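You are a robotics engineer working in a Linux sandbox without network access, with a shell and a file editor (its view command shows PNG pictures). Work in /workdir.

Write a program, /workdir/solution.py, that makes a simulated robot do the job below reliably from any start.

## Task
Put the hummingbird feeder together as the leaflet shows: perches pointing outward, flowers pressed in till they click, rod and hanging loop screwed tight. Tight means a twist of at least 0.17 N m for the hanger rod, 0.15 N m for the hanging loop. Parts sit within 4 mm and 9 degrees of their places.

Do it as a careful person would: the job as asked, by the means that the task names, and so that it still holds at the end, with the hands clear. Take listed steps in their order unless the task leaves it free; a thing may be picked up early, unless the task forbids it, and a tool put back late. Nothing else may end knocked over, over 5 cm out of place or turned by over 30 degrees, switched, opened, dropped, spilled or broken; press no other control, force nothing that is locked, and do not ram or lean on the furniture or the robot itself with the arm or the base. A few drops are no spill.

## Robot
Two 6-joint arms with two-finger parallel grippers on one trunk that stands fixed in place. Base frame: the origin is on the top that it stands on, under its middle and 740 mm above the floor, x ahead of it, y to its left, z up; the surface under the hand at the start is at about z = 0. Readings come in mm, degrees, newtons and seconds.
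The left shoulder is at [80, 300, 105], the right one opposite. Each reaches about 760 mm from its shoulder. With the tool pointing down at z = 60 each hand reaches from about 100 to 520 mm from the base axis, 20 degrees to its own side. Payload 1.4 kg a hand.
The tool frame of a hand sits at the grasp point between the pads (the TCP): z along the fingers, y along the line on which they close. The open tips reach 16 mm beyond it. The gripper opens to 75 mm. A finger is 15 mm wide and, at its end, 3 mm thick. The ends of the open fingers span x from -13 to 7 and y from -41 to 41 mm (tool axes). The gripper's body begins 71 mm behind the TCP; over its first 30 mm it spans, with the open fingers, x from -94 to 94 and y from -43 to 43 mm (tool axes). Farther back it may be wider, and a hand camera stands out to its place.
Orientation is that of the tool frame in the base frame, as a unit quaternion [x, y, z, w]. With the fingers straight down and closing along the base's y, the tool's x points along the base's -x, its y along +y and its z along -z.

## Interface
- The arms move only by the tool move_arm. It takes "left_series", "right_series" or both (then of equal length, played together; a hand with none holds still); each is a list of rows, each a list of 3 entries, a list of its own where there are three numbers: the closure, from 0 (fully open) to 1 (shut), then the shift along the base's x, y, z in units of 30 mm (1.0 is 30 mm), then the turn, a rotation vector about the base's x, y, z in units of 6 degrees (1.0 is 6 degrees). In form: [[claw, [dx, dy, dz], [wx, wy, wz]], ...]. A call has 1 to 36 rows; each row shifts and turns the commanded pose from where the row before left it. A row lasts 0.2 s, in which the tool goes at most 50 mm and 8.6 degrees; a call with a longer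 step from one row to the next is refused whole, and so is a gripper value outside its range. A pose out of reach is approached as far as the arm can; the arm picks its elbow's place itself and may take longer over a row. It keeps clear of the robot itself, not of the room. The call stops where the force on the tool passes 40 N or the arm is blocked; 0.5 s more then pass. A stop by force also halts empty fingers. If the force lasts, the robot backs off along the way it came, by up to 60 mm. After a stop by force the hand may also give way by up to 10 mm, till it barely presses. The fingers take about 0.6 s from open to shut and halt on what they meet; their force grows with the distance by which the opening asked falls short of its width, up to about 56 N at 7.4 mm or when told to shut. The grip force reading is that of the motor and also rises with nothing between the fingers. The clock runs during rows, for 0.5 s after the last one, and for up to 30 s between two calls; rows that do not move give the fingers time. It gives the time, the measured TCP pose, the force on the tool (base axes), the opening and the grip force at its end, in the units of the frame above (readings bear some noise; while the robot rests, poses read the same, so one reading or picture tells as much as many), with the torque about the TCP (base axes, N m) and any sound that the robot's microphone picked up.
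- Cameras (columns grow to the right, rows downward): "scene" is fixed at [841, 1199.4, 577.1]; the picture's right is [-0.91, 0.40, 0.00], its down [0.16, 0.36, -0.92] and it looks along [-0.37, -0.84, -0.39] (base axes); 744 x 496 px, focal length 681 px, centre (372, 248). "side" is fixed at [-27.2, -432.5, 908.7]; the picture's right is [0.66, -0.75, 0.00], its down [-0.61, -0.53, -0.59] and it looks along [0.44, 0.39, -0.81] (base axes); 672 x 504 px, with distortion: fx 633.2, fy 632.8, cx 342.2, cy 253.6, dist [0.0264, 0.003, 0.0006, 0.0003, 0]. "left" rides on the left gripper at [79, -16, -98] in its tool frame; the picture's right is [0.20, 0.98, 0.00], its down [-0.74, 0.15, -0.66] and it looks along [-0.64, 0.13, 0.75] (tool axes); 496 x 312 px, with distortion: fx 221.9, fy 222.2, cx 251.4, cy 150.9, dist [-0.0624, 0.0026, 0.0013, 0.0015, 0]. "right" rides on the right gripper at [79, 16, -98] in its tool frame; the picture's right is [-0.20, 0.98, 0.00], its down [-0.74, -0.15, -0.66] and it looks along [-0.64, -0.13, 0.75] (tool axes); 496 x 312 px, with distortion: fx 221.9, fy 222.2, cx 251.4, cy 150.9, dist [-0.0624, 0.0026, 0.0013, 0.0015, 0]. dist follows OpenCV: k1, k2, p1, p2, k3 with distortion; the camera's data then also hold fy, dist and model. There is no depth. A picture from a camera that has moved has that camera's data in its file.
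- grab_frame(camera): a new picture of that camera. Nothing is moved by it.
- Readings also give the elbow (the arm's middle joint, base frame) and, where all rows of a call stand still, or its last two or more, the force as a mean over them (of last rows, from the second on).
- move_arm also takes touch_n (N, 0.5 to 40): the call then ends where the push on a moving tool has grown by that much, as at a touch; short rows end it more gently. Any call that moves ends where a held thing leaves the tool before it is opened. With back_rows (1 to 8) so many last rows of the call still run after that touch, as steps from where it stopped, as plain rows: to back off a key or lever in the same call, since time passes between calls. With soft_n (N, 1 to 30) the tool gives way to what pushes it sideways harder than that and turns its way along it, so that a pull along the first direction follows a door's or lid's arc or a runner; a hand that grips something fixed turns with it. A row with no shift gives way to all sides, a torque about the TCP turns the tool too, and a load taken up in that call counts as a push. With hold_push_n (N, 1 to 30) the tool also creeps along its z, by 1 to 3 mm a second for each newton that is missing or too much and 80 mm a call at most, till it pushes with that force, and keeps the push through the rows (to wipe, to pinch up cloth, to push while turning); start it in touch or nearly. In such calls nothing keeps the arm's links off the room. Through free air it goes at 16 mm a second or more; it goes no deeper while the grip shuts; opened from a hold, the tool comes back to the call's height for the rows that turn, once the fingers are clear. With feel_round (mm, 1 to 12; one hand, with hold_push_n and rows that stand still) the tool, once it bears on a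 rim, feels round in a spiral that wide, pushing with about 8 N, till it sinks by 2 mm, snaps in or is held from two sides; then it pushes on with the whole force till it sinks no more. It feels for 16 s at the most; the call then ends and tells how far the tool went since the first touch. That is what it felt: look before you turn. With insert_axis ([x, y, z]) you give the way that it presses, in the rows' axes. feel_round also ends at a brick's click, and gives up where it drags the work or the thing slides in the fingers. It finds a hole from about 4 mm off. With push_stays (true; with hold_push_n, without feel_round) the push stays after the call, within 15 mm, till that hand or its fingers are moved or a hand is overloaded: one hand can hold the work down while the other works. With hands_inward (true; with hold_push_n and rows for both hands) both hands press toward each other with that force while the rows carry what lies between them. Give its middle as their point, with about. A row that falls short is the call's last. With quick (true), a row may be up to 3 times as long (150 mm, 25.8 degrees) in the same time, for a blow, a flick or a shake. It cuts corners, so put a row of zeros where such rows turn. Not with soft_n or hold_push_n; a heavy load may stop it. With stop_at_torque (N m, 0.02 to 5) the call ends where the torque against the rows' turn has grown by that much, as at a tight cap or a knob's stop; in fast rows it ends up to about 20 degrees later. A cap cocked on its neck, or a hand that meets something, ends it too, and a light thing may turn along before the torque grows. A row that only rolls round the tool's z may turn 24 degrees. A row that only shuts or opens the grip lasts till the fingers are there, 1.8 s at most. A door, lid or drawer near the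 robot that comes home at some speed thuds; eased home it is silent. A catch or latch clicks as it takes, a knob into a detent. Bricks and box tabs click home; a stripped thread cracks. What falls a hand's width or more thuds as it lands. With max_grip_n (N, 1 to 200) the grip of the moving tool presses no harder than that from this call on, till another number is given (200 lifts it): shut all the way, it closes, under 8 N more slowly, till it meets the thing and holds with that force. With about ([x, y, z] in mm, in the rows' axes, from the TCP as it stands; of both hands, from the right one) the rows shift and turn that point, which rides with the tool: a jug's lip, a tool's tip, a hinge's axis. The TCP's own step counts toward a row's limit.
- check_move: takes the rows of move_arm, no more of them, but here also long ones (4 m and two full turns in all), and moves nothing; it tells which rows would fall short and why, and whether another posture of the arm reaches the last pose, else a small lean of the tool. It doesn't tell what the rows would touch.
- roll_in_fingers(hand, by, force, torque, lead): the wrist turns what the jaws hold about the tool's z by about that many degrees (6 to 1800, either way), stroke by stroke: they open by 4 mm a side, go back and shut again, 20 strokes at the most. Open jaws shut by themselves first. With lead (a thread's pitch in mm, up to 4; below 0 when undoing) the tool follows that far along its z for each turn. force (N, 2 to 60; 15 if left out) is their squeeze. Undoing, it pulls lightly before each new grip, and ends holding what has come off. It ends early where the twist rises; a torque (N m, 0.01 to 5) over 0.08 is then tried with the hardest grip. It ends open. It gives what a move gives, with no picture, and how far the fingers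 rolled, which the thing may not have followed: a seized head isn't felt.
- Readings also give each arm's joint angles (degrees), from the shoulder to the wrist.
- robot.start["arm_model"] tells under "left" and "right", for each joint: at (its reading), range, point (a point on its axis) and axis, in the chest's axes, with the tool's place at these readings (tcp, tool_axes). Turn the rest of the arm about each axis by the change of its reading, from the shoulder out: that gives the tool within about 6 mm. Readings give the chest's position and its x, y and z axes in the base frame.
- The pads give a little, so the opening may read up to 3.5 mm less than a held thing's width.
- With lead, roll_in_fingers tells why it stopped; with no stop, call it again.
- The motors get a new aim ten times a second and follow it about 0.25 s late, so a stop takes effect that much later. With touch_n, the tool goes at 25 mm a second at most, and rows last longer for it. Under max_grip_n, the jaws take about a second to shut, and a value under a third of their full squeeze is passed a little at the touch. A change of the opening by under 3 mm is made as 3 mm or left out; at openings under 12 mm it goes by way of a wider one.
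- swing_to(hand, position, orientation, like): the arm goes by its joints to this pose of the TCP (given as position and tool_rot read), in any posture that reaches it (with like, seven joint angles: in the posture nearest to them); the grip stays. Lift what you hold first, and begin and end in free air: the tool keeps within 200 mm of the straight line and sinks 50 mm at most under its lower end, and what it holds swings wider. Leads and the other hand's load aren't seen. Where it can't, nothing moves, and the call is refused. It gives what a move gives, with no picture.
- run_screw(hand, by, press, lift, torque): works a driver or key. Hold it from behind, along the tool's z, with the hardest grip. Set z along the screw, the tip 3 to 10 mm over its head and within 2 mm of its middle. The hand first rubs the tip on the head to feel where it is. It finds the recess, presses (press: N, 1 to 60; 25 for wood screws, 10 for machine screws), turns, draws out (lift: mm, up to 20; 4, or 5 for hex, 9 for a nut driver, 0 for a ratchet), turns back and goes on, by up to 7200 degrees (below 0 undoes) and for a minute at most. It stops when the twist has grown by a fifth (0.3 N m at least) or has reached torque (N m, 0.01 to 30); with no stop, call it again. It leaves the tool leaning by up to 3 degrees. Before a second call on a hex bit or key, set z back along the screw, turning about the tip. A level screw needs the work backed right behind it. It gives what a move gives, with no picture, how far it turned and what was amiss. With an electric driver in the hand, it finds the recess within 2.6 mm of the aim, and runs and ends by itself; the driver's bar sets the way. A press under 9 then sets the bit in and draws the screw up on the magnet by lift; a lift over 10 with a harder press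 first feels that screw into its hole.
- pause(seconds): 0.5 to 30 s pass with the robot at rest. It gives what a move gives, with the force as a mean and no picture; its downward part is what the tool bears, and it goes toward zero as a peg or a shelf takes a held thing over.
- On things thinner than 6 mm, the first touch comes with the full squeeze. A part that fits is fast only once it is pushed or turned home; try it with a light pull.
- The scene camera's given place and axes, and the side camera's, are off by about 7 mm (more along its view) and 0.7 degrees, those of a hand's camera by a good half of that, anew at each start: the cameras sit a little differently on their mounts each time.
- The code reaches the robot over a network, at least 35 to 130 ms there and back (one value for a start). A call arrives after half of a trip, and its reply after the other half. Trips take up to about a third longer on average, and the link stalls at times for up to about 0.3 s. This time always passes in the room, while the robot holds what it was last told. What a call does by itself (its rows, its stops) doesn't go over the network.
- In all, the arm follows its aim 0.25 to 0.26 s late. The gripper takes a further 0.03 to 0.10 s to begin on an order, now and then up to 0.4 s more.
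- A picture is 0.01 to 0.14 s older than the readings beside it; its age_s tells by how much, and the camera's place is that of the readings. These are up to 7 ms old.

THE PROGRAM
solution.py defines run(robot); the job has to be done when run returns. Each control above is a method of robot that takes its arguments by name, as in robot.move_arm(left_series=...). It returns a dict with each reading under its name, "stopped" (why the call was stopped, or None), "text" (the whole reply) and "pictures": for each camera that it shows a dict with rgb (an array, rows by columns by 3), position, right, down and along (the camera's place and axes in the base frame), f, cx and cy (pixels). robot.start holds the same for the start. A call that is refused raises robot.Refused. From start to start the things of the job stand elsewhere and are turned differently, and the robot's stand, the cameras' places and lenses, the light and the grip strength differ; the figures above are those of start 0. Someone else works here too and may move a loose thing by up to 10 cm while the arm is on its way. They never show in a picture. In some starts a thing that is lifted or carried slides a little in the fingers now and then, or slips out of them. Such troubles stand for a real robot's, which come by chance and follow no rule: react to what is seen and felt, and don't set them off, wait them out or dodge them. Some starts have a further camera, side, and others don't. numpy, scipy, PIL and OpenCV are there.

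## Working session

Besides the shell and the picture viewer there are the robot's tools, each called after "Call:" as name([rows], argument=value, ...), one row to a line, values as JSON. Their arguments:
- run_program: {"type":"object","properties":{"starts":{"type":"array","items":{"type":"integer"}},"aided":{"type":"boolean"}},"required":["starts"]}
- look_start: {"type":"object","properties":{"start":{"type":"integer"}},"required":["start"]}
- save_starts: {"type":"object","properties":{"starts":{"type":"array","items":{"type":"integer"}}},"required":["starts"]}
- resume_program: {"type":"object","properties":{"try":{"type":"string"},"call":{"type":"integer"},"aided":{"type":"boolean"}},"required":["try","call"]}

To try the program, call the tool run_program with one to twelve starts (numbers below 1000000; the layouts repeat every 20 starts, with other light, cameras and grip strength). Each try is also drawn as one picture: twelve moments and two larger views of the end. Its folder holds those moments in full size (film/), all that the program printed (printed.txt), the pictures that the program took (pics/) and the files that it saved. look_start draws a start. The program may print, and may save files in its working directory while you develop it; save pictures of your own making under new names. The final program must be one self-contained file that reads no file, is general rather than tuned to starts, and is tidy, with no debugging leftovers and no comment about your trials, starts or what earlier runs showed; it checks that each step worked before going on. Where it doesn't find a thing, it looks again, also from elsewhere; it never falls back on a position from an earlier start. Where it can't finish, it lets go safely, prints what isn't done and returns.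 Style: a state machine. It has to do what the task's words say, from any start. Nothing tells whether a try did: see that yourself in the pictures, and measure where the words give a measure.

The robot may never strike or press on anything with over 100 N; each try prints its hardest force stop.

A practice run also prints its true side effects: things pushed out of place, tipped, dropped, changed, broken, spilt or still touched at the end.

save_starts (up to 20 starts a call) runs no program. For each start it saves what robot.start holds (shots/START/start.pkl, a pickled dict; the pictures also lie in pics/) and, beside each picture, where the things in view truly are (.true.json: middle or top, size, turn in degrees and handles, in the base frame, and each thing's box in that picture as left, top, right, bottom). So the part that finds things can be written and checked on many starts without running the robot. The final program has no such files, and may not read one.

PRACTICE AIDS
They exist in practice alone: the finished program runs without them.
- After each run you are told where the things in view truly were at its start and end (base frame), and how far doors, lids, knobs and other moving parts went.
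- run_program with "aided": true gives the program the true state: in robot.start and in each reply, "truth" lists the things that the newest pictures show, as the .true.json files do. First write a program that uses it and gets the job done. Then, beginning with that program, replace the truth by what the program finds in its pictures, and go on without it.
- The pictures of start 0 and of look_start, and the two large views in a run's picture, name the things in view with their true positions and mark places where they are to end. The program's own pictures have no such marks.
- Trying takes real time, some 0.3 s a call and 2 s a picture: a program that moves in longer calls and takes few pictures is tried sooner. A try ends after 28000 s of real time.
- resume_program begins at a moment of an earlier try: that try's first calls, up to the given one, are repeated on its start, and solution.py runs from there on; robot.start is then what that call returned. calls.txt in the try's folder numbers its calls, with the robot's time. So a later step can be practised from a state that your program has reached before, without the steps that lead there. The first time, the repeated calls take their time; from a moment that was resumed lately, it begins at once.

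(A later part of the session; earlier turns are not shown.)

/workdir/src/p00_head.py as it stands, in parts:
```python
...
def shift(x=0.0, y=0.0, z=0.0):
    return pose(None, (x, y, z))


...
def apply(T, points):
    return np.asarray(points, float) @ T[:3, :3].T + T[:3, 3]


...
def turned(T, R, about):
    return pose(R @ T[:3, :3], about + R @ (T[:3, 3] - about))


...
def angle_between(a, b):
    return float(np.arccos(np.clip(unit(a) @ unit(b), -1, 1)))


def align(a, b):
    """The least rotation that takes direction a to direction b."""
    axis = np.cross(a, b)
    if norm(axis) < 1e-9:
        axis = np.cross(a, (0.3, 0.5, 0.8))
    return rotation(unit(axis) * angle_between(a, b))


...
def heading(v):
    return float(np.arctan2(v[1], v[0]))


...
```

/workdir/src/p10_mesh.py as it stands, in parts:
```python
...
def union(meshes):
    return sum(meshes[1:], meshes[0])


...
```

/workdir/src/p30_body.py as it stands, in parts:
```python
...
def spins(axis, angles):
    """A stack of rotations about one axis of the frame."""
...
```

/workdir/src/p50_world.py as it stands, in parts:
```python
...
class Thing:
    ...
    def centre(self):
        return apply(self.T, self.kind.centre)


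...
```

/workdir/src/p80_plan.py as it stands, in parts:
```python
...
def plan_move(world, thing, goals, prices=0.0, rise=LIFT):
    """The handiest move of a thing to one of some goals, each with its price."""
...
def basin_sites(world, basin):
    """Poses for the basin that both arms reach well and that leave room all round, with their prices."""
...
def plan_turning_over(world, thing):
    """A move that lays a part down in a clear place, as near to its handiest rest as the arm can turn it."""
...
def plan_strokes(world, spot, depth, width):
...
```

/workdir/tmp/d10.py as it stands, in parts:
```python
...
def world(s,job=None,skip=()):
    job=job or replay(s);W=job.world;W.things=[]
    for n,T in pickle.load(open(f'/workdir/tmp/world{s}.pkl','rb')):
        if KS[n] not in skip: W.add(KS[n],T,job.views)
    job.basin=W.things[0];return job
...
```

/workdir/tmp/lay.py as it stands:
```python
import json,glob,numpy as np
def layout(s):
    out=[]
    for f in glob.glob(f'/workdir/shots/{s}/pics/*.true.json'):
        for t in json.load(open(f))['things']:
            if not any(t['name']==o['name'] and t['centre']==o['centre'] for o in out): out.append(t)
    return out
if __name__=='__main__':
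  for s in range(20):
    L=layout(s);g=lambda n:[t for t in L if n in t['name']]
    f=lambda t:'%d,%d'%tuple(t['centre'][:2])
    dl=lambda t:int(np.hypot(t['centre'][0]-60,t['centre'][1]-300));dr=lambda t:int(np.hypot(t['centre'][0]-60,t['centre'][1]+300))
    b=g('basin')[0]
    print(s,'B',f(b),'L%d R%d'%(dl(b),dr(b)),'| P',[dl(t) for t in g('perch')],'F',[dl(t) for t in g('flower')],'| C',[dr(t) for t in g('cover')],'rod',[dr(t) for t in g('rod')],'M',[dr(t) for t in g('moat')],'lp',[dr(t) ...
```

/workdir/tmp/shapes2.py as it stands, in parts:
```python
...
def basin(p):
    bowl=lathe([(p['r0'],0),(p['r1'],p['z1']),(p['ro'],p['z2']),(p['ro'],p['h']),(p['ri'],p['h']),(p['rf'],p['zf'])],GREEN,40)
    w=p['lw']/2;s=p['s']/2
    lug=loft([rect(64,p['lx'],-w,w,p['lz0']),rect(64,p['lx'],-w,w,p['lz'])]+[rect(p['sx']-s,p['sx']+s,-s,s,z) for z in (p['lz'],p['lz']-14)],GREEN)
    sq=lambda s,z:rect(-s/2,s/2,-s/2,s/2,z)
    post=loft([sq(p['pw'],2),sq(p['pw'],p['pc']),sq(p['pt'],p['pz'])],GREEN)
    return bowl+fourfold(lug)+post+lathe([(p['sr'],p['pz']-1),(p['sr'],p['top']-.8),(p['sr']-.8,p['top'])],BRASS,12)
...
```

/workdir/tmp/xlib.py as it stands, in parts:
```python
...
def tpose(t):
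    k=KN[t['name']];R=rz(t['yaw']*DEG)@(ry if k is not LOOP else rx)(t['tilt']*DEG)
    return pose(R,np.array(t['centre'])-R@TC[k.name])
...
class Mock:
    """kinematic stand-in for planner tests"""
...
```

```bash
cd /workdir && cat src/p80_plan.py src/p90_job.py solution.py tmp/dev.py tmp/rlib.py tmp/d10.py tmp/k13.py
```

```text
# ---------------------------------------------------------------- choosing how to hold and where to put
def jaws_at(depth):
    """The tool's pose in the frame of the spot that its pads hold, so deep beyond the TCP."""
    return shift(1 + 0.4 * (9 - depth), 0, -depth)


class Grip:
    """All ways to hold a part at one spot across some directions, as tool poses in the part's frame."""

    def __init__(self, kind, spot, across, width, depth=9.0, squeeze=25, lean=180, price=0.0):
        self.width, self.squeeze, self.price = width, squeeze, price
        pitches = spins(1, np.arange(-lean, lean + 0.1, 7.5) * DEG)
        tools = np.vstack([pose(rz(a * DEG) @ DOWNWARD, spot) @ pitches @ jaws_at(depth) for a in across])
        balls = carry(tools, hand_balls(0, width + 5))
        self.tools = tools[(distance_to(kind.solids, balls[..., :3].reshape(-1, 3)).reshape(len(tools), -1) - balls[..., 3]).min(1) > 0.5]


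ALL_ROUND = range(0, 360, 15)
GRIPS = {BASIN: [Grip(BASIN, (0, 0, 42), (0, 90, 180, 270), 14, squeeze=45, lean=30)],
         PERCH: [Grip(PERCH, (0, 0, 24), (0, 180), 13.3, squeeze=30), Grip(PERCH, (14.2, 0, 25.9), (90, 270), 41.4, 7, price=2)],
         COVER: [Grip(COVER, (0, 0, 14), ALL_ROUND, 33.5, squeeze=45, lean=45)],
         FLOWER: [Grip(FLOWER, (0, 0, 16.6), ALL_ROUND, 30, 11.5, 50), Grip(FLOWER, (0, 0, 6), ALL_ROUND, 8, 11, price=1)],
         ROD: [Grip(ROD, (0, 0, 85), ALL_ROUND, 5.5, 7, 40, lean=37.5), Grip(ROD, (0, 0, 8), ALL_ROUND, 24.2, squeeze=50, price=2)],
         MOAT: [Grip(MOAT, (0, 0, 11), ALL_ROUND, 49.4, squeeze=30)],
         LOOP: [Grip(LOOP, (0, 0, 7), ALL_ROUND, 19.7, squeeze=40)]}
LIFT, SLACK = 35.0, 12.0   # how high a thing is lifted straight up; how much wider than it the jaws open


def reach_cost(arm, tools, width, rise):
    """How awkward it is for an arm to come straight down to each of some tool poses; infinite where it can't."""
    cost, balls = np.full(tools.shape[:-2], np.inf), hand_balls(arm.side, width)
    fair = tools[..., 2, 2] < -0.4
    fair[fair] = (tools[fair][:, 2] @ np.c_[balls[:, :3], np.ones(len(balls))].T - balls[:, 3]).min(1) > 0.3
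    tools = tools[fair]
    room = np.minimum(room_in_joints(arm.reach(tools)), room_in_joints(arm.reach(shift(z=rise) @ tools)))
    cost[fair] = np.where(room > 3, 4 * np.exp(-np.maximum(room, 0) / 8) + (np.arccos(-tools[:, 2, 2].clip(-1, 1)) / (40 * DEG)) ** 2, np.inf)
    return cost


def crowding(world, arm, tools, width, rise, skip=()):
    """How near an arm comes to things on the way down to each of some tool poses, as a cost."""
    if not len(tools):
        return np.zeros(0)
    room = [world.clearance(arm, arm.reach(shift(z=z) @ tools), hand_balls(arm.side, width), skip, False, 12) for z in (0, 4, 12, 22, rise)]
    return np.where(np.min(room, 0) > 0.3, 5 * np.exp(-np.maximum(np.min(room[1:], 0), 0) / 2.5), np.inf)


def cheapest(cost, extra):
    """The index of the least cost, and that cost, when a dear extra(indices) has to be added to it."""
    order, best = np.argsort(cost)[:min(900, int(np.isfinite(cost).sum()))], (np.inf, None)
    for first in range(0, len(order), 100):
        batch = order[first:first + 100]
        if cost[batch[0]] > best[0] - 0.5:
            break
        total = cost[batch] + extra(batch)
        best = min(best, (total.min(), batch[total.argmin()]), key=lambda pair: pair[0])
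    return best


class Move:
    """An arm takes a thing with its tool at a pose in the thing's frame, and brings it to a goal."""

    def __init__(self, cost=np.inf, arm=None, thing=None, grip=None, tool=None, goal=None):
        self.cost, self.arm, self.thing, self.grip, self.tool, self.goal = cost, arm, thing, grip, tool, goal


def plan_move(world, thing, goals, prices=0.0, rise=LIFT):
    """The handiest move of a thing to one of some goals, each with its price."""
    moves = [Move()]
    for arm, grip in itertools.product(world.arms, GRIPS[thing.kind]):
        cost = reach_cost(arm, thing.T @ grip.tools, grip.width + SLACK, LIFT) + grip.price
        tools, cost = grip.tools[np.isfinite(cost)], cost[np.isfinite(cost)]
        cost += crowding(world, arm, thing.T @ tools, grip.width + SLACK, LIFT)
        tools, cost = tools[np.isfinite(cost)], cost[np.isfinite(cost)]
        if len(tools):
            ends = goals[:, None] @ tools
            cost = (reach_cost(arm, ends, grip.width + 8, rise) + cost + np.reshape(prices, (-1, 1))).ravel()
            total, k = cheapest(cost, lambda some: crowding(world, arm, ends.reshape(-1, 4, 4)[some], grip.width + 8, rise, [thing]))
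            if k is not None:
                moves.append(Move(total, arm, thing, grip, tools[k % len(tools)], goals[k // len(tools)]))
    return min(moves, key=lambda move: move.cost)


def basin_sites(world, basin):
    """Poses for the basin that both arms reach well and that leave room all round, with their prices."""
    grid = np.array(list(itertools.product(np.arange(190, 440, 10), np.arange(-150, 151, 10))), float)
    sites = np.vstack([basin.T[None]] + [[pose(rz(heading(basin.T[:3, 0]) + turn * DEG), (x, y, 0)) for x, y in grid] for turn in range(-45, 45, 15)])
    arm_tips = [(x, y, 0) for x, y in ((82, 10), (82, -10), (98, 18), (98, -18), (120, 0), (120, 22), (120, -22))]
    rim = np.vstack([circle(72, 0, 24)] + [apply(T, arm_tips) for T in QUARTERS])
    points = rim @ sites[:, :3, :3].transpose(0, 2, 1) + sites[:, None, :3, 3]
    room = sample(world.room(on_table(10), [basin]).astype(np.float32), ((points[..., :2] - TABLE[0, 0]) / SPACING)[..., ::-1]).min(1)
    prices = np.where(room > 5, 8 * np.exp(-room / 12), np.inf) + np.linalg.norm(sites[:, :2, 3] - basin.T[:2, 3], axis=1) / 400
    for arm in world.arms:
        prices += (np.maximum(np.linalg.norm(sites[:, :2, 3] - arm.foot, axis=1) - 370, 0) / 35) ** 2
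    prices[1:] += 1.5
    best = np.argsort(prices)[:30]
    return sites[best], prices[best]


def free_spots(world, thing, count=2):
    """Clear places on the table between the arms' stands, not far from a thing."""
    room = world.room(on_table(8), [thing]) - thing.kind.size
    feet = np.min([np.linalg.norm(TABLE - arm.foot, axis=-1) for arm in world.arms], 0)
    price = 6 * np.exp(-np.maximum(room, 0) / 25) + np.linalg.norm(TABLE - thing.centre[:2], axis=-1) / 250 + ((feet - 280) / 110) ** 2
    level = (room > 8) * (np.abs(TABLE[..., 1]) < 380) * (TABLE[..., 0] > 140) * (TABLE[..., 0] < 540) / (1 + price)
    return [TABLE[cell] for cell in peaks(level, 90, 0, count)]


def laid_poses(kind, ups, spots):
    """Poses of a part just above some spots, with each of some of its directions pointing up."""
    poses = (spins(2, np.arange(0, 360, 30) * DEG) @ np.array([pose(align(up, UP)) for up in ups])[:, None]).reshape(-1, 4, 4)
    poses[:, :2, 3] = -(poses[:, :2, :3] @ kind.centre)
    poses[:, 2, 3] = 1.5 - (poses[:, 2, :3] @ kind.mesh.V.T).min(1)
    return np.vstack([shift(*spot, z) @ poses for spot in spots for z in (0, 7)])


def plan_turning_over(world, thing):
    """A move that lays a part down in a clear place, as near to its handiest rest as the arm can turn it."""
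    kind, now = thing.kind, thing.T[2, :3]
    ups = np.vstack([now, kind.rests[0], spread_directions(500)])
    ups = ups[(ups @ kind.rests[0] >= now @ kind.rests[0] - 1e-6) & (ups @ now > -0.35)]
    spots = free_spots(world, thing)
    if not spots:
        return Move()
    goals = laid_poses(kind, ups, spots)
    raised = (goals[:, 2, :3] @ kind.mesh.V.T).min(1) + goals[:, 2, 3] > 3
    return plan_move(world, thing, goals, np.arccos(np.clip(goals[:, 2, :3] @ kind.rests[0], -1, 1)) / (6 * DEG) + 1.5 * raised)


class Stroke:
    """Tool poses, 5 degrees apart and clockwise, through which an arm can turn a thing that stands on the feeder's axis."""

    def __init__(self, arm, headings, tool):
        self.arm, self.first, self.last, self.tool = arm, headings[0], headings[0] - 5 * DEG * (len(headings) - 1), tool

    def at(self, spot, headings):
        return shift(*spot) @ spins(2, np.atleast_1d(headings)) @ self.tool

    def start(self, facing):
        """Where to take hold of a flat thing that has this heading: in line with it, or as near as may be."""
        return self.first if facing is None else min(self.last + (facing - self.last) % np.pi, self.first)


def plan_strokes(world, spot, depth, width):
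    strokes, headings = [], np.arange(180, -180, -5) * DEG
    for arm, lean in itertools.product(world.arms, (20, 30, 40, 50, -20, -30, -40, -50)):
        tool = pose(ry(lean * DEG) @ DOWNWARD) @ jaws_at(depth)
        tools = shift(*spot) @ spins(2, headings) @ tool
        fair = np.min([room_in_joints(arm.reach(shift(z=z) @ tools)) for z in (4, -7)], 0) > 4
        if fair.any():
            fair[fair] = world.clearance(arm, arm.reach(tools[fair]), hand_balls(arm.side, width), other=False, far=12) > 1
            for first in np.flatnonzero(fair & ~np.roll(fair, 1)):
                strokes.append(Stroke(arm, np.roll(headings, -first)[:np.roll(fair, -first).argmin()], tool))
    return strokes
# ---------------------------------------------------------------- the job
class Job:
    """The state machine: each state does one step, checks it and returns the next state."""

    def __init__(self, robot):
        self.robot = robot
        self.arms = [Arm(robot, name) for name in SIDES]
        self.world = World(self.arms)
        self.world.things.append(Thing(UNSEEN_ROD, np.eye(4)))
        self.views, self.rounds = [], 0
        self.basin = None

    def survey(self, spots, count):
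        """Looks down on some spots of the table with each arm that is near enough."""
        self.rounds += 1
        for arm in self.arms:
            near = spots[np.linalg.norm(spots[:, :2] - (60, 300 * arm.side), axis=1) < 660]
            if len(near):
                self.world.park(self.world.other(arm))
                for q in lookouts(self.world, arm, near, count, self.rounds):
                    self.world.go(arm, q)
                    self.views.append(self.world.look(arm))

    def begin(self):
        for arm in self.arms:
            arm.resync()
            arm.grip(WIDEST)
        return self.look_round

    def look_round(self):
        self.survey(on_table(10, TABLE[10::10, 10::10]).reshape(-1, 3), 6)
        T = find_basin(self.views)
        if T is None:
            raise Trouble("the basin is not in sight")
        self.basin = Thing(BASIN, T)
        return self.calibrate_arms

    def calibrate_arms(self):
        """Looks at the basin from all round and learns from that where hands and cameras truly are."""
        for arm in reversed(self.arms):
            self.world.park(self.world.other(arm))
            for q in varied(vantages(self.world, arm, self.basin.centre, 200, 340, 2000, 30, seed=self.rounds), arm.q, 8):
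                self.world.go(arm, q)
                self.views.append(self.world.look(arm))
        self.learn_arms()
        return None

    def learn_arms(self):
        fingers = {arm: fit_fingers(arm, self.views) for arm in self.arms}
        for _ in range(2):
            seen = [(view, sight_basin(view, self.basin.T)) for view in self.views]
            sightings = [Sighting(view, self.basin, found) for view, found in seen if found.score > 0.55 and found.seen > 150]
            if min(sum(s.arm is arm for s in sightings) for arm in self.arms) < 5:
                raise Trouble("the basin was not seen often enough to calibrate")
            misfits = calibrate(self.arms, sightings, fingers)
            for view in self.views:
                self.world.frame(view)
        self.misfits = misfits
import sys;sys.path.insert(0,'/workdir/tmp')
from xlib import *
def dump(job,name='v.pkl'):
    pickle.dump([dict(side=v.arm.side,bent=v.bent,opening=v.opening,mate=v.mate,pic=dict(rgb=v.rgb.astype(np.uint8),f=v.focal[0],fy=v.focal[1],cx=v.centre[0]+.5,cy=v.centre[1]+.5,dist=v.dist)) for v in job.views],open(name,'wb'))
def run(robot):
    job=Job(robot);state=job.begin
    try:
        while state:
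            n=state.__name__;state=state();print(n,job.arms[0].reply['clock'],job.arms[1].reply['clock'],len(job.views))
    finally: dump(job)
    print(job.basin.T[:2,3])
import sys,glob,pickle,time,json,os
sys.path.insert(0,'/workdir/tmp')
for _f in sorted(glob.glob('/workdir/src/p[0-9][0-9]_*.py')): exec(compile(open(_f).read(),_f,'exec'))
from mont import mont
np.set_printoptions(precision=2,suppress=True,linewidth=200)
def overlay(view,items,half=None,size=380,gam=0.7,centre=None,others=None):
    """items: list of (mesh,T)"""
    outs=[Outline(view,m,T,others,500) for m,T in items]
    px=np.vstack([o.pixel for o in outs])
    if centre is None: centre=(px.min(0)+px.max(0))/2 if len(px) else view.centre
    if half is None: half=(px.max(0)-px.min(0)).max()/2+8 if len(px) else 100
    s=size/2/half
    M=np.array([[s,0,(half-centre[0])*s],[0,s,(half-centre[1])*s]],float)
    im=cv2.warpAffine(np.ascontiguousarray(view.rgb[:,:,::-1]),M,(size,size),flags=cv2.INTER_CUBIC)
    im=(255*(np.clip(im,0,255)/255.)**gam).astype(np.uint8)
    for o in outs:
        for p,b in zip(o.pixel,o.border()):
            q=(p-centre+half)*s
            cv2.circle(im,(int(q[0]*16),int(q[1]*16)),14,(255,0,255) if b else (255,255,0),-1,cv2.LINE_AA,4)
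    return im
def label(im,t):
    cv2.putText(im,str(t),(3,14),0,0.5,(0,0,0),3);cv2.putText(im,str(t),(3,14),0,0.5,(255,255,255),1);return im
from xlib import *
def replay(s,cal=True):
    job=Job(Mock(s));f=glob.glob(f'/workdir/runs/03[34]_start{s}/v.pkl')[0]
    A={a.side:a for a in job.arms}
    if cal:
        C,B=pickle.load(open(f'/workdir/tmp/cal{s}.pkl','rb'));job.basin=Thing(BASIN,B)
        for a,c in zip(job.arms,C): a.base,a.offsets,a.mount=c
    for d in pickle.load(open(f,'rb')):
        v=View(d['pic'],np.eye(4));v.arm,v.bent,v.opening,v.mate=A[d['side']],d['bent'],d['opening'],d['mate'];job.views.append(job.world.frame(v))
    for a in job.arms:
        vs=[v for v in job.views if v.arm is a];[v.tones() for v in vs];a.white=np.median([v.white for v in vs],0)
        for v in vs: v.white=a.white;v._maps={}
    return job
def sees(v,p,b=20):
    px=v.project(p);return v.inside(px,b)[0] and sample(v.clear,px[None])[0,0]>.5 and apply(inv(v.T),p)[2]>.55*norm(p-v.T[:3,3])
from d8 import *
KS={k.name:k for k in list(KN.values())+[TRAY,BOARD,LEAFLET]}
def world(s,job=None,skip=()):
    job=job or replay(s);W=job.world;W.things=[]
    for n,T in pickle.load(open(f'/workdir/tmp/world{s}.pkl','rb')):
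        if KS[n] not in skip: W.add(KS[n],T,job.views)
    job.basin=W.things[0];return job
if __name__=='__main__':
  for s in (4,17,8):
    job=world(s,skip=[LOOP]);t=[t for t in layout(s) if 'loop' in t['name']][0];c=np.array(t['centre']);vs=best_views(job.views,c,4)
    T=tpose(t);f=fit(vs,LOOP.mesh,T,spread(6,12),reach=8);print(s,f.score,f.detail,terr(s,LOOP,f.T),f.T[2,:3],[int(norm(v.T[:3,3]-c)) for v in vs])
    for v in vs:
        shot(v,[(LOOP.mesh,f.T)],s,size=190,half=26)
        w=copy.copy(v);w.rgb=np.dstack([v.chance(BRASS),v.known,v.chance(BRASS)])*255;shot(w,[(LOOP.mesh,f.T)],s,size=190,half=26,gam=1)
  flush('m.png',8)
from d10 import *
print({k.name:[len(g.tools) for g in G] for k,G in GRIPS.items()})
for s in range(20):
    job=Job(Mock(s));job.views=[];job=world(s,job);W=job.world;B=job.basin;t=time.time()
    S,P=basin_sites(W,B);m=plan_move(W,B,S,P)
    print(s,B.T[:2,3].round(),'stay' if S[0] is B.T or np.allclose(S[0],B.T) else '',P[0].round(1),'->',m.arm.name,m.goal[:2,3],round(m.cost,1),[int(norm(m.goal[:2,3]-a.foot)) for a in W.arms],'%.1fs'%(time.time()-t))
```

```bash
cd /workdir && wc tmp/xlib.py && cat tmp/xlib.py | head -420
```

```text
 163  518 9999 tmp/xlib.py
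# experiment helpers (aided)
from dev import *
from lay import layout
KN={'feeder basin':BASIN,'feeder cover':COVER,'feeding flower':FLOWER,'bird perch':PERCH,'ant moat':MOAT,'hanger rod':ROD,'hanging loop':LOOP}
TC={'basin':(0,0,34),'cover':(0,0,10),'flower':(0,0,10.5),'perch':(14.5,0,15.5),'moat':(0,0,10),'rod':(0,0,53.5),'loop':(0,0,25.5)}
LEAF=Kind('leaflet',box(-210,210,-96,96,0,265,WOOD),[block(-225,225,-12,40,0,330,pose(rx(-36*DEG),(0,-100,0)))])
def tpose(t):
    k=KN[t['name']];R=rz(t['yaw']*DEG)@(ry if k is not LOOP else rx)(t['tilt']*DEG)
    return pose(R,np.array(t['centre'])-R@TC[k.name])
def truth_world(arms,things):
    W=World(arms)
    for t in things:
        if t['name'] in KN: W.things.append(Thing(KN[t['name']],tpose(t)))
        elif t['name']=='leaflet': W.things.append(Thing(LEAF,pose(rz(t['yaw']*DEG),t['centre'][:2]+[0])))
    return W
def do_calib(W,n=8):
    basin=W.all(BASIN)[0];S=[];F={}
    for arm in W.arms: arm.resync()
    for arm in W.arms: W.park(arm)
    for arm in W.arms:
        Q=vantages(W,arm,basin.centre,200,340,1500,40)
        vs=[]
        for q in varied(Q,arm.q,n):
            W.go(arm,q);v=arm.picture();vs.append(v)
            f=fit([v],BASIN.mesh,best_shift(v,BASIN.mesh,basin.T,36),spread(25,8),reach=16,most=400)
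            if f.score>.55: S.append(Sighting(v,basin,f))
        F[arm]=fit_fingers(arm,vs);W.park(arm)
    m=calibrate(W.arms,S,F)
    print('cal',basin.T[:2,3],round(heading(basin.T[:3,0])/DEG,1),np.round(m,1))
    for a in W.arms: print(a.name,a.offsets/DEG,a.base[:3,3],rotvec(a.base[:3,:3])/DEG,a.mount[:3,3]-stated_mount(a.side)[:3,3],round(F[a].score,2))
def save_state(W,name):
    pickle.dump(([{k:(v.__dict__ if k=='lag' else v) for k,v in a.__dict__.items() if k not in('robot','reply','load')} for a in W.arms],[(t.kind.name,t.T,t.place) for t in W.things],[W.things.index(a.load) if a.load else None for a in W.arms]),open(f'/workdir/tmp/st_{name}.pkl','wb'))
def load_state(robot,name):
    A,T,L=pickle.load(open(f'/workdir/tmp/st_{name}.pkl','rb'));arms=[Arm(robot,'left'),Arm(robot,'right')];W=World(arms)
    K={k.name:k for k in list(KN.values())+[LEAF]}
    for n,t,p in T: W.things.append(Thing(K[n],t));W.things[-1].place=p
    for a,d,l in zip(arms,A,L): lag=d.pop('lag',{});a.__dict__.update(d);a.lag.__dict__.update(lag);a.load=None if l is None else W.things[l]
    return W
class Counted:
    def __init__(s,robot): s.r=robot;s.n=0;s.start=robot.start;s.Refused=robot.Refused;s.last=robot.start
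    def __getattr__(s,k):
        def f(**a):
            s.n+=1;s.last=getattr(s.r,k)(**a)
            for key,val in s.last.items():
                if key not in s.start and key not in('stopped','text') and 'mean force' not in key and 'joints allow' not in key and key not in('heard','taken') and k!='check_move': print('KEY',key,str(val)[:150])
            for w in ('click','crack','thud'):
                if w in s.last.get('text',''): t=s.last['text'];i=t.index(w);print('TEXT',repr(t[max(0,i-60):i+60]))
            return s.last
        return f
def pinches(centre,closing,depth,step=10):
    out=[]
    for y in (np.array(closing,float),-np.array(closing,float)):
        z0=unit(np.cross(y,np.cross(-UP,y))) if abs(y[2])<.9 else X_AXIS
        for a in range(0,360,step):
            z=rotation(y*a*DEG)@z0
            out.append(pose(np.c_[np.cross(y,z),y,z],centre)@shift(1+(9-depth)*.4,0,-depth))
    return np.array(out)
def rate(W,arm,tools,width,lift=35,skip=(),other=False):
    up=tools.copy();up[:,2,3]+=lift
    Q0,Q1=arm.reach(tools),arm.reach(up)
    room=np.minimum(room_in_joints(Q0),room_in_joints(Q1));ok=room>3
    clear=np.full(len(tools),-9.)
    if ok.any():
        b=hand_balls(arm.side,width)
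        clear[ok]=np.min([W.clearance(arm,Q0[ok]+t*(Q1-Q0)[ok],b,skip,other,15) for t in (0,.3,1)],0)
    tilt=np.arccos(np.clip(-tools[:,2,2],-1,1))/DEG
    return np.where(ok&(clear>.5),3*np.exp(-room/8)+4*np.exp(-np.maximum(clear,0)/2.5)+(tilt/40)**2,np.inf),room,clear
PICS=[]
def shot(v,items,text='',**k): PICS.append(label(overlay(v,items,**k),text))
def flush(name='m.png',cols=5):
    if PICS: mont(PICS,name,cols)
def st(arm,ref=None):
    T=arm.pose
    return 'p %s%s F %s M %s w %.1f %s'%(T[:3,3] if ref is None else T[:3,3]-ref[:3,3],'' if ref is None else ' r %s'%(rotvec(T[:3,:3]@ref[:3,:3].T)/DEG),arm.felt[:3].round(1),arm.felt[3:],arm.width,arm.heard.strip())
def tr(robot,name): return [(t['centre'],t['yaw'],t['tilt']) for t in robot.last.get('truth',[]) if name in t['name']]
def near(W,kind,x,y): return min(W.all(kind),key=lambda t:np.hypot(t.centre[0]-x,t.centre[1]-y))
def choose(W,arm,thing,G,goal,w0,w1,skip=()):
    c0,_,_=rate(W,arm,G,w0);G1=goal@inv(thing.T)@G;c1,_,_=rate(W,arm,G1,w1,skip=skip)
    k=int(np.argmin(c0+c1));print('grasp',k,round(c0[k],1),round(c1[k],1),G[k][:3,2],G1[k][:3,2],G1[k][:3,0]);return inv(thing.T)@G[k]
def pick(W,arm,thing,rel,width,force,lift=40,prior=spread((10,10,1),(1,1,10))):
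    arm.grip(width);W.go(arm,moved(thing.T@rel,[0,0,35]));m=thing.kind.mesh
    v=arm.picture();f=fit([v],m,best_shift(v,m,thing.T,14),prior,reach=8);shot(v,[(m,f.T)],'%.2f'%f.score)
    print('d',difference(f.T,thing.T,thing.kind.centre)*[1,1,1,57,57,57]);thing.T=f.T
    T=thing.T@rel;arm.line(T,5);arm.grip(0,force);arm.send(arm.aim[None],3);print('grip',st(arm,T),arm.reply[arm.name+'_grasp_force'])
    arm.load,arm.hold=thing,inv(arm.pose)@thing.T
    arm.line(moved(T,[0,0,lift]))
    v=arm.picture();f=fit([v],m,arm.pose@arm.hold,spread(2,3),reach=8);shot(v,[(m,f.T)],'%.2f'%f.score)
    print('hold',difference(inv(arm.pose)@f.T,arm.hold,thing.kind.centre)*[1,1,1,57,57,57],arm.felt[:3]);arm.hold=inv(arm.pose)@f.T
def both(robot,arm,ref,place,tag,up=False,half=None,name=None,extra=None):
    m=arm.load.kind.mesh;v=arm.picture();o=m.at(arm.pose@arm.hold)
    fb=fit([v],ref.kind.mesh,ref.T,spread((4,4,1),(.5,.5,2)),reach=8,others=o if extra is None else o+extra,most=400)
    f=fit([v],m,arm.pose@arm.hold,spread(1,2),reach=4,others=ref.kind.mesh.at(fb.T))
    shot(v,[(m,f.T),(ref.kind.mesh,fb.T)],'%s %.2f %.2f'%(tag,f.score,fb.score),half=half,centre=None if half is None else v.project((ref.T@place)[:3,3]+[0,0,15])[0])
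    if up: arm.hold=inv(arm.pose)@f.T;ref.T=fb.T
    rel=inv(fb.T@place)@f.T
    print(tag,'rel',rel[:3,3].round(1),(rotvec(rel[:3,:3])/DEG).round(1),'rd',(inv(ref.T@place)@arm.pose@arm.hold)[:3,3].round(1),'F',arm.felt[:3].round(1),[t for t in tr(robot,name or arm.load.kind.name) if np.hypot(*(t[0][:2]-f.T[:2,3]))<30],arm.heard.strip());return rel
def taps(robot,arm,ref,place,touch,half=None,n=8,extra=None):
    W_=None;corr=np.zeros(3)
    for k in range(n):
        goal=ref.T@place@shift(*corr)
        arm.line(moved(goal,[0,0,touch+9])@inv(arm.hold),8,still=0)
        arm.line(moved(goal,[0,0,touch-4])@inv(arm.hold),2.0,free=False)
        rel=both(robot,arm,ref,place,k,half=half,extra=extra)
        if rel[2,3]<touch-1.8: break
        corr[:2]-=rel[:2,3]/(k+2)
    return goal
def rounds(centre,depth,leans=(0,10,20,30),axis=UP):
    out=[]
    for a in range(0,360,15):
        for l in leans:
            for s in ((1,-1) if l else (1,)): out.append(pose(rz(a*DEG)@ry(s*l*DEG)@DOWNWARD,centre)@shift(1+(9-depth)*.4,0,-depth))
    return np.array(out)
TABLE_SPOTS=np.array([(x,y,10.) for x in range(80,641,40) for y in range(-600,641,40)])
def do_survey(W,n=6):
    things=W.things;W.things=[Thing(UNSEEN,np.eye(4))];vs=[]
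    for arm in W.arms: arm.resync()
    for arm in W.arms: W.park(arm)
    for arm in W.arms:
        spots=TABLE_SPOTS[np.hypot(TABLE_SPOTS[:,0]-60,TABLE_SPOTS[:,1]-300*arm.side)<660]
        for q in lookouts(W,arm,spots,n): W.go(arm,q);vs.append(keep(arm.picture(),W,'survey'))
        W.park(arm)
    W.things=things;return vs
VLOG=[]
def keep(v,W,tag):
    VLOG.append(dict(tag=tag,side=v.arm.side,bent=v.bent,opening=v.opening,other=W.other(v.arm).bent,pic=dict(rgb=v.rgb.astype(np.uint8),f=v.focal[0],fy=v.focal[1],cx=v.centre[0]+.5,cy=v.centre[1]+.5,dist=v.dist)));return v

class Mock:
    """kinematic stand-in for planner tests"""
    class Refused(Exception): pass
    def __init__(s,n):
        s.start=pickle.load(open(f'/workdir/shots/{n}/start.pkl','rb'));s.r=dict(s.start);s.r['stopped']=None;s.r['clock']=0.
        s.T={h:pose(Rotation.from_quat(s.r[h+'_tool_rot']).as_matrix(),s.r[h+'_position']) for h in SIDES}
    def out(s):
        for h,T in s.T.items(): s.r[h+'_position']=T[:3,3].tolist();s.r[h+'_tool_rot']=Rotation.from_matrix(T[:3,:3]).as_quat().tolist()
        return dict(s.r)
    def swing_to(s,**k): return s.out()
    def grab_frame(s,camera): return s.out()
    def move_arm(s,left_series=(),right_series=(),**k):
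        for h,rows in (('left',left_series),('right',right_series)):
            for g,d,w in rows:
                T=s.T[h];s.T[h]=pose(rotation(np.array(w)*6*DEG)@T[:3,:3],T[:3,3]+np.array(d)*30);s.r[h+'_grip_width']=75*(1-g);s.r['clock']+=.2
        s.r['clock']+=.6;return s.out()

def taps2(robot,arm,ref,place,touch,half=None,n=5,extra=None,name=None):
    for k in range(n):
        goal=moved(ref.T@place,[0,0,touch]);tip=arm.hold[:3,3]
        arm.hover(goal@inv(arm.hold),tip)
        rel=both(robot,arm,ref,place,'h%d'%k,half=half,extra=extra,name=name)
        arm.nod(tip,goal[2,3]-4.5)
        rel=both(robot,arm,ref,place,k,up=True,half=half,extra=extra,name=name)
        if rel[2,3]<touch-1.8: break
    return ref.T@place
def arc(arm,T,axis_pt,a0,a1,dz=0,step=8.):
    n=int(abs(a1-a0)/step)+1
    return arm.reach(np.array([moved(turned(T,rz((a0+(a1-a0)*(k+1)/n)*DEG),axis_pt),[0,0,dz*(k+1)/n]) for k in range(n)]))
def span(arm,T,axis_pt,room=5):
    a=np.arange(-180,181,5);Q=arm.reach(np.array([turned(T,rz(x*DEG),axis_pt) for x in a]));ok=room_in_joints(Q)>room
    i=j=36
    while i>0 and ok[i-1]: i-=1
    while j<72 and ok[j+1]: j+=1
    return a[i],a[j]
def assembly(W,T,parts):
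    return Thing(Kind('asm',union([BASIN.mesh]+[k.mesh.at(p) for k,p in parts]),[]),T)
```

View /workdir/start0/pics/000_side.png

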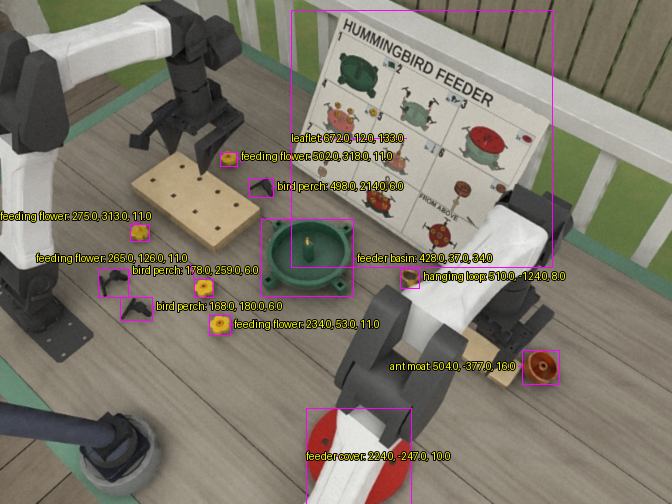

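```bash
cd /workdir && cat tmp/d8.py tmp/lay.py tmp/d2.py; ls runs | tr '\n' ' '; python3 - <<'E'
import sys;sys.path.insert(0,'/workdir/tmp')
from lay import layout
for t in layout(6): print(t)
E
```

```text
from rlib import *
def furnish(job):
    W=job.world;W.things=[job.basin]
    for v in job.views: v.explain(BASIN.mesh.at(job.basin.T))
    for k,p,tu in FURNISHINGS:
        sc,T=find_furnishing(job.views,k,p,tu)
        f=fit(best_views(job.views,apply(T,k.centre*[1,1,.3]),8),k.mesh,T,spread((6,6,.01),(.01,.01,3)),reach=8)
        W.things.append(Thing(k,f.T))
        for v in job.views: v.explain(k.mesh.at(f.T))
def terr(s,k,T):
    L=[t for t in layout(s) if KN.get(t['name']) is k];c=apply(T,TC[k.name]);t=min(L,key=lambda t:norm(c-t['centre']))
    return '%.0fmm t%.0f/%.0f'%(norm(c-t['centre']),np.arccos(np.clip(T[2,2],-1,1))/DEG,t['tilt'])
if __name__=='__main__':
  _loc=locate;LOG=[]
  import dev
  def locate(*a):
    f=_loc(*a);LOG.append(f);return f
  dev.locate=locate
  for s in map(int,sys.argv[1:]):
    job=replay(s);furnish(job);W=job.world;t0=time.time();bad=[];low=[];tries=0
    for k,n in ((COVER,1),(FLOWER,4),(MOAT,1),(ROD,1),(LOOP,1),(PERCH,4)):
        LOG.clear();R=find_parts(W,job.views,k,n);tries+=len(LOG)-n
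        L=[t for t in layout(s) if KN.get(t['name']) is k];ok=True
        for t in L:
            r=min(R,key=lambda r:norm(apply(r.T,TC[k.name])-t['centre'])) if R else None
            if r is None or norm(apply(r.T,TC[k.name])-t['centre'])>5.5 or abs(np.arccos(np.clip(r.T[2,2],-1,1))/DEG-t['tilt'])>8: ok=False
        if not ok: bad.append(k.name+': '+' | '.join('s%.2f d%.2f f%.2f %s'%(f.score,f.detail,f.fill,terr(s,k,f.T)) for f in LOG if f.T is not None))
        low+=[(f.score,k.name) for f in LOG if any(f.T is r.T for r in R)]
    pickle.dump([(t.kind.name,t.T) for t in W.things],open(f'world{s}.pkl','wb'))
    print(s,'%.0fs'%(time.time()-t0),'extra',tries,'low %.2f %s'%min(low),*['\n    '+b for b in bad],flush=True)
import json,glob,numpy as np
def layout(s):
    out=[]
    for f in glob.glob(f'/workdir/shots/{s}/pics/*.true.json'):
        for t in json.load(open(f))['things']:
            if not any(t['name']==o['name'] and t['centre']==o['centre'] for o in out): out.append(t)
    return out
if __name__=='__main__':
  for s in range(20):
    L=layout(s);g=lambda n:[t for t in L if n in t['name']]
    f=lambda t:'%d,%d'%tuple(t['centre'][:2])
    dl=lambda t:int(np.hypot(t['centre'][0]-60,t['centre'][1]-300));dr=lambda t:int(np.hypot(t['centre'][0]-60,t['centre'][1]+300))
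    b=g('basin')[0]
    print(s,'B',f(b),'L%d R%d'%(dl(b),dr(b)),'| P',[dl(t) for t in g('perch')],'F',[dl(t) for t in g('flower')],'| C',[dr(t) for t in g('cover')],'rod',[dr(t) for t in g('rod')],'M',[dr(t) for t in g('moat')],'lp',[dr(t) for t in g('loop')],'leaf',[f(t) for t in g('leaflet')])
from rlib import *
for s in range(int(sys.argv[1]),20,2):
    job=replay(s,False);t=time.time();job.basin=Thing(BASIN,find_basin(job.views[:12]));job.learn_arms();dt=time.time()-t
    pickle.dump(([(a.base,a.offsets,a.mount) for a in job.arms],job.basin.T),open(f'cal{s}.pkl','wb'))
    L=layout(s);b=[t for t in L if 'basin' in t['name']][0]
    out=[]
    for t in L:
        if t['name'] in ('feeding flower','feeder cover','ant moat') and t['tilt']==0:
            k=KN[t['name']];T=tpose(t);c=apply(T,k.centre)
            for a in job.arms:
                vs=sorted([v for v in job.views if v.arm is a and sees(v,c)],key=lambda v:norm(v.T[:3,3]-c))[:3]
                e=[]
                for v in vs:
                    f=fit([v],k.mesh,best_shift(v,k.mesh,T,10),spread((20,20,.1),(1,1,10)),reach=4,prior=T)
                    if f.score>.6 and norm(v.T[:3,3]-c)<480: e.append(norm((f.T-T)[:2,3]))
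                out+=e
    print(s,'%.1fs'%dt,len(job.misfits),'mis med %.1f max %.1f'%(np.median(job.misfits),job.misfits.max()),'basin',(job.basin.T[:2,3]-b['centre'][:2]).round(1),round(wrap(heading(job.basin.T[:3,0])/DEG-b['yaw'],90),1),'others med %.1f max %.1f'%(np.median(out),max(out)))
002_start12 003_start0 004_start0 005_start0 006_start0 007_start0 008_start0 008_start10 008_start15 008_start35 008_start4 008_start6 009_start6 010_start6 011_start6 012_start6 013_start6 014_start6 015_start6 016_start0 016_start35 016_start6 017_start6 018_start6 019_start6 020_start0 020_start12 020_start3 021_start0 021_start12 021_start3 022_start6 023_start6 024_start6 025_start6 026_start6 027_start6 028_start6 029_start6 030_start6 031_start6 032_start6 033_start0 033_start1 033_start2 033_start3 033_start4 033_start5 033_start6 033_start7 033_start8 033_start9 034_start10 034_start11 034_start12 034_start13 034_start14 034_start15 034_start16 034_start17 034_start18 034_start19 {'name': 'feeder basin', 'centre': [300.0, -100.0, 34.0], 'size': [190.0, 190.0, 68.0], 'yaw': -179.0, 'tilt': 0, 'foot_top_z': [0.0, 68.0], 'box': [270, 222, 356, 290]}
{'name': 'feeder cover', 'centre': [298.0, -327.0, 10.0], 'size': [149.0, 149.0, 20.0], 'yaw': 166.0, 'tilt': 0, 'foot_top_z': [0.0, 20.0], 'box': [190, 191, 263, 240]}
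{'name': 'bird perch', 'centre': [161.0, 143.0, 6.0], 'size': [42.0, 42.0, 31.0], 'yaw': -176.0, 'tilt': 37, 'foot_top_z': [-19.0, 31.0], 'box': [453, 258, 473, 278]}
{'name': 'bird perch', 'centre': [290.0, 375.0, 6.0], 'size': [42.0, 42.0, 31.0], 'yaw': 138.0, 'tilt': 37, 'foot_top_z': [-19.0, 31.0], 'box': [540, 364, 574, 389]}
{'name': 'bird perch', 'centre': [488.0, 157.0, 6.0], 'size': [42.0, 42.0, 31.0], 'yaw': 40.0, 'tilt': 37, 'foot_top_z': [-19.0, 31.0], 'box': [357, 382, 385, 413]}
{'name': 'bird perch', 'centre': [286.0, 261.0, 6.0], 'size': [42.0, 42.0, 31.0], 'yaw': 100.0, 'tilt': 37, 'foot_top_z': [-19.0, 31.0]}
{'name': 'ant moat', 'centre': [502.0, -250.0, 10.0], 'size': [50.0, 50.0, 20.0], 'yaw': 60.0, 'tilt': 0, 'foot_top_z': [0.0, 20.0], 'box': [163, 274, 193, 301]}
{'name': 'feeding flower', 'centre': [485.0, 4.0, 11.0], 'size': [31.0, 31.0, 21.0], 'yaw': 46.0, 'tilt': 0, 'foot_top_z': [0.0, 21.0], 'box': [284, 335, 303, 354]}
{'name': 'feeding flower', 'centre': [401.0, 48.0, 11.0], 'size': [31.0, 31.0, 21.0], 'yaw': -66.0, 'tilt': 0, 'foot_top_z': [0.0, 21.0], 'box': [335, 315, 354, 333]}
{'name': 'feeding flower', 'centre': [497.0, 304.0, 11.0], 'size': [31.0, 31.0, 21.0], 'yaw': -63.0, 'tilt': 0, 'foot_top_z': [0.0, 21.0], 'box': [441, 438, 464, 462]}
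{'name': 'feeding flower', 'centre': [310.0, 87.0, 11.0], 'size': [31.0, 31.0, 21.0], 'yaw': -53.0, 'tilt': 0, 'foot_top_z': [0.0, 21.0], 'box': [383, 293, 402, 309]}
{'name': 'hanger rod', 'centre': [470.0, -310.0, 66.0], 'size': [24.0, 24.0, 107.0], 'yaw': -90.0, 'tilt': 0, 'foot_top_z': [12.0, 119.0], 'box': [155, 219, 175, 267]}
{'name': 'hanging loop', 'centre': [546.0, -397.0, 8.0], 'size': [34.0, 20.0, 51.0], 'yaw': -120.0, 'tilt': 101, 'foot_top_z': [-10.0, 25.0], 'box': [91, 261, 121, 276]}
{'name': 'leaflet', 'centre': [658.0, 2.0, 133.0], 'size': [420.0, 193.0, 265.0], 'yaw': -89.0, 'tilt': 0, 'foot_top_z': [0.0, 265.0], 'box': [33, 267, 374, 513]}
```

```bash
cd /workdir && cat > src/p75_feeder.py <<'E'
# ---------------------------------------------------------------- the feeder as the leaflet shows it
class Thread:
    """How a screwed part is turned: where the pads hold it, and how far it goes down till it is tight."""

    def __init__(self, height, opening, width, squeeze, travel, flat):
        self.height, self.opening, self.width, self.squeeze = height, opening, width, squeeze
        self.travel, self.flat = travel, flat


class Step:
    """A kind of part, its seats on what carries it, and the turn (degrees) after which it fits there again.

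    It meets its socket touch mm above the seat, and could bump into something for lead mm above that."""

    def __init__(self, kind, carrier, seats, turn, touch, lead=0.0, thread=None):
        self.kind, self.carrier, self.seats, self.touch, self.lead, self.thread = kind, carrier, seats, touch, lead, thread
        self.turns = spins(2, np.arange(0, 360, turn) * DEG)
        self.rise = touch + lead + 18


STEPS = [Step(PERCH, BASIN, [T @ shift(SOCKET_R, 0, 9) for T in QUARTERS], 360, 16.9),
         Step(COVER, BASIN, [shift(z=RIM_Z)], 90, 17.5, 15.7),
         Step(FLOWER, COVER, [T @ shift(PORT_R, 0, -6.2) for T in QUARTERS], 15, 11.9),
         Step(ROD, BASIN, [shift(z=59.7)], 15, 7.6, thread=Thread(63.5, 40, 24.2, 35, 6.0, False)),
         Step(MOAT, BASIN, [shift(z=128.3)], 15, 31.5),
         Step(LOOP, BASIN, [shift(z=152.6)], 15, 7.2, thread=Thread(183, 46, 5.1, 10, 3.2, True))]


class Feeder:
    """The basin and the parts that are on it so far."""

    def __init__(self, world, basin):
        self.world, self.basin = world, basin
        basin.place = np.eye(4)

    @property
    def T(self):
        return self.basin.T

    def parts(self, kind=None):
        return [thing for thing in self.world.things if thing.place is not None and kind in (None, thing.kind)]

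    def loose(self, kind):
        return [thing for thing in self.world.all(kind) if thing.place is None]

    def mesh(self, but=()):
        return union([thing.kind.mesh.at(thing.place) for thing in self.parts() if thing not in but])

    def move_to(self, T):
        for thing in self.parts():
            thing.T = T @ thing.place

    def attach(self, thing, place):
        thing.place, thing.T = place, self.T @ place

    def free_seats(self, step):
        """The seats of a step that are still empty, in the frame of what carries them."""
        carrier = self.parts(step.carrier)[0]
        return [seat for seat in step.seats if all(gap(carrier.place @ seat, thing.place)[0] > 20 for thing in self.parts(step.kind))]

    def goals(self, step):
        """All poses in which a part may go on in a step."""
        return np.vstack([self.parts(step.carrier)[0].T @ seat @ step.turns for seat in self.free_seats(step)])

    def next_step(self):
        return next((step for step in STEPS if len(self.parts(step.kind)) < len(step.seats)), None)


E
cat > tmp/k14.py <<'E'
from d10 import *
def settle(kind,T):
    up=max(kind.rests,key=lambda u:u@T[2,:3])
    if kind.repeat<=90 and abs(up[2])<.99 or kind is FLOWER:
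        a=heading(T[2,:3]);up=max([rz(a)@u for u in kind.rests],key=lambda u:u@T[2,:3])
    T=turned(T,align(T[:3,:3]@up,UP),apply(T,kind.centre));T[2,3]-=apply(T,kind.mesh.V)[:,2].min();return T
def tilt(T): return int(np.arccos(-T[2,2])/DEG)
for s in map(int,sys.argv[1:]):
    job=Job(Mock(s));job.views=[];job=world(s,job);W=job.world;B=job.basin;t=time.time()
    if s in(4,17): W.all(LOOP)[0].T=tpose([t for t in layout(s) if 'loop' in t['name']][0])
    S,P=basin_sites(W,B);m=plan_move(W,B,S,P);F=Feeder(W,B);F.move_to(m.goal);out=[];n=0
    while (step:=F.next_step()) and n<8:
        G=F.goals(step);m=min((plan_move(W,th,G,rise=step.rise) for th in F.loose(step.kind)),key=lambda m:m.cost)
        if m.cost<np.inf:
            out.append('%s%s%d:%.0f'%(step.kind.name[0],m.arm.name[0].upper(),GRIPS[step.kind].index(m.grip),m.cost));F.attach(m.thing,inv(F.T)@m.goal)
            if step.thread:
                m.thing.place=m.thing.place@shift(z=-step.thread.travel);F.move_to(F.T)
                K=plan_strokes(W,np.r_[F.T[:2,3],step.thread.height],9,step.thread.opening)
                out.append('[%s]'%' '.join('%s%d'%(a.name[0],max([(k.first-k.last)/DEG for k in K if k.arm is a]+[0])) for a in W.arms))
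            continue
        n+=1;m=min((plan_turning_over(W,th) for th in F.loose(step.kind)),key=lambda m:m.cost)
        if m.cost==np.inf: out.append('STUCK %s %s'%(step.kind.name,[(th.centre.round(),th.T[2,:3]) for th in F.loose(step.kind)]));break
        a=angle_between(m.thing.T[2,:3],step.kind.rests[0])/DEG;b=angle_between(m.goal[2,:3],step.kind.rests[0])/DEG
        m.thing.T=settle(step.kind,m.goal);out.append('(%s%s %d>%d>%d)'%(step.kind.name[0],m.arm.name[0].upper(),a,b,angle_between(m.thing.T[2,:3],step.kind.rests[0])/DEG))
    print(s,F.T[:2,3].round(),'%.0fs'%(time.time()-t),*out,flush=True)
E
cd tmp && (timeout 550 python3 k14.py 0 1 2 3 4 5 6 7 8 9 > a.txt 2>&1 & timeout 550 python3 k14.py 10 11 12 13 14 15 16 17 18 19 > b.txt 2>&1; wait; cat a.txt b.txt)
```

```text
0 [230.  20.] 16s pL0:2 (pR 0>0>0) pL0:2 (pL 0>0>0) pR0:2 (pL 0>0>0) pL0:2 cR0:1 fL0:1 fL0:2 (fL 178>94>42) fR0:2 STUCK flower [(array([233.,  52.,  10.]), array([0.01, 0.01, 1.  ]))]
1 [220. -40.] 4s pR0:2 pL0:2 pL0:2 (pL 0>0>0) (pL 0>0>0) (pL 0>0>0) (pL 0>0>0) (pL 0>0>0) (pL 0>0>0) (pL 0>0>0) (pL 0>0>0)
2 [207. -33.] 10s pL0:1 pR0:2 pL0:2 pL0:3 cR0:1 fL0:2 fR0:2 fL0:2 fR0:2 rR0:2 [l115 r124] mR0:2 lR0:5 [l135 r135]
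3 [200.  60.] 2s pL0:2 pL0:2 (pL 0>0>0) pL0:2 STUCK perch [(array([332.,  73.,  14.]), array([ 0.37,  0.93, -0.  ]))]
Traceback (most recent call last):
  File "/workdir/tmp/k14.py", line 10, in <module>
    if s in(4,17): W.all(LOOP)[0].T=tpose([t for t in layout(s) if 'loop' in t['name']][0])
                   ~~~~~~~~~~~^^^
IndexError: list index out of range
10 [270.  10.] 7s pL0:2 pL0:2 pL0:2 pL0:2 cR0:1 fL0:2 fL0:2 fL0:3 fL0:3 rR0:2 [l175 r175] mR0:2 lR0:5 [l135 r135]
11 [290. -23.] 4s pR0:2 pL0:3 pL0:4 (pL 1>0>0) (pL 0>0>0) (pL 0>0>0) (pL 0>0>0) (pL 0>0>0) (pL 0>0>0) (pL 0>0>0) (pL 0>0>0)
12 [300.  50.] 1s pL0:2 pL0:2 pL0:3 STUCK perch [(array([248., 455.,  12.]), array([0.3 , 0.92, 0.25]))]
13 [190. -60.] 10s pR0:2 pR0:3 (pL 0>0>0) pL0:2 (pL 0>0>0) pR0:2 cR0:1 fL0:2 fR0:2 fR0:2 (fL 41>0>0) fL0:2 rR0:2 [l105 r130] mR0:2 lR0:5 [l130 r130]
14 [260. -40.] 7s pR0:2 pL0:2 pL0:2 (pL 0>0>0) pL0:2 cR0:1 fL0:2 fL0:2 fL0:2 fL0:4 rR0:2 [l169 r175] mR0:2 STUCK loop [(array([ 431., -293.,    8.]), array([ 0.05, -0.97, -0.22]))]
15 [210.   0.] 7s pR0:2 pL0:2 pL0:2 (pR 0>0>0) pR0:2 cR0:1 fL0:1 fL0:2 fL0:2 STUCK flower [(array([189., -34.,  11.]), array([-0.  , -0.01,  1.  ]))]
16 [230. -10.] 6s pL0:2 pL0:2 pL0:2 pR0:4 cR0:1 fL0:1 fL0:2 fL0:2 fR0:2 rR0:2 [l130 r130] mR0:2 (lR 8>0>0) (lR 0>0>0) (lR 0>0>0) (lR 0>0>0) (lR 0>0>0) (lR 0>0>0) (lR 0>0>0) (lR 0>0>0)
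17 [240.  30.] 4s pL0:3 pL0:3 pL0:3 pL1:7 cR0:1 fL0:2 fL0:2 fL0:2 fL0:2 rR0:2 [l169 r175] mR0:2 lR0:5 [l135 r135]
18 [230. -30.] 2s pL0:2 pL0:2 pL0:3 (pL 0>0>0) (pL 0>0>0) (pL 0>0>0) (pL 0>0>0) (pL 0>0>0) (pL 0>0>0) (pL 0>0>0) (pL 0>0>0)
19 [220. -30.] 3s pR0:2 pR0:2 pL0:2 pR0:7 cR0:1 fL0:2 fL0:2 fL0:2 STUCK flower [(array([232., -42.,  10.]), array([-0.02,  0.02,  1.  ]))]
```

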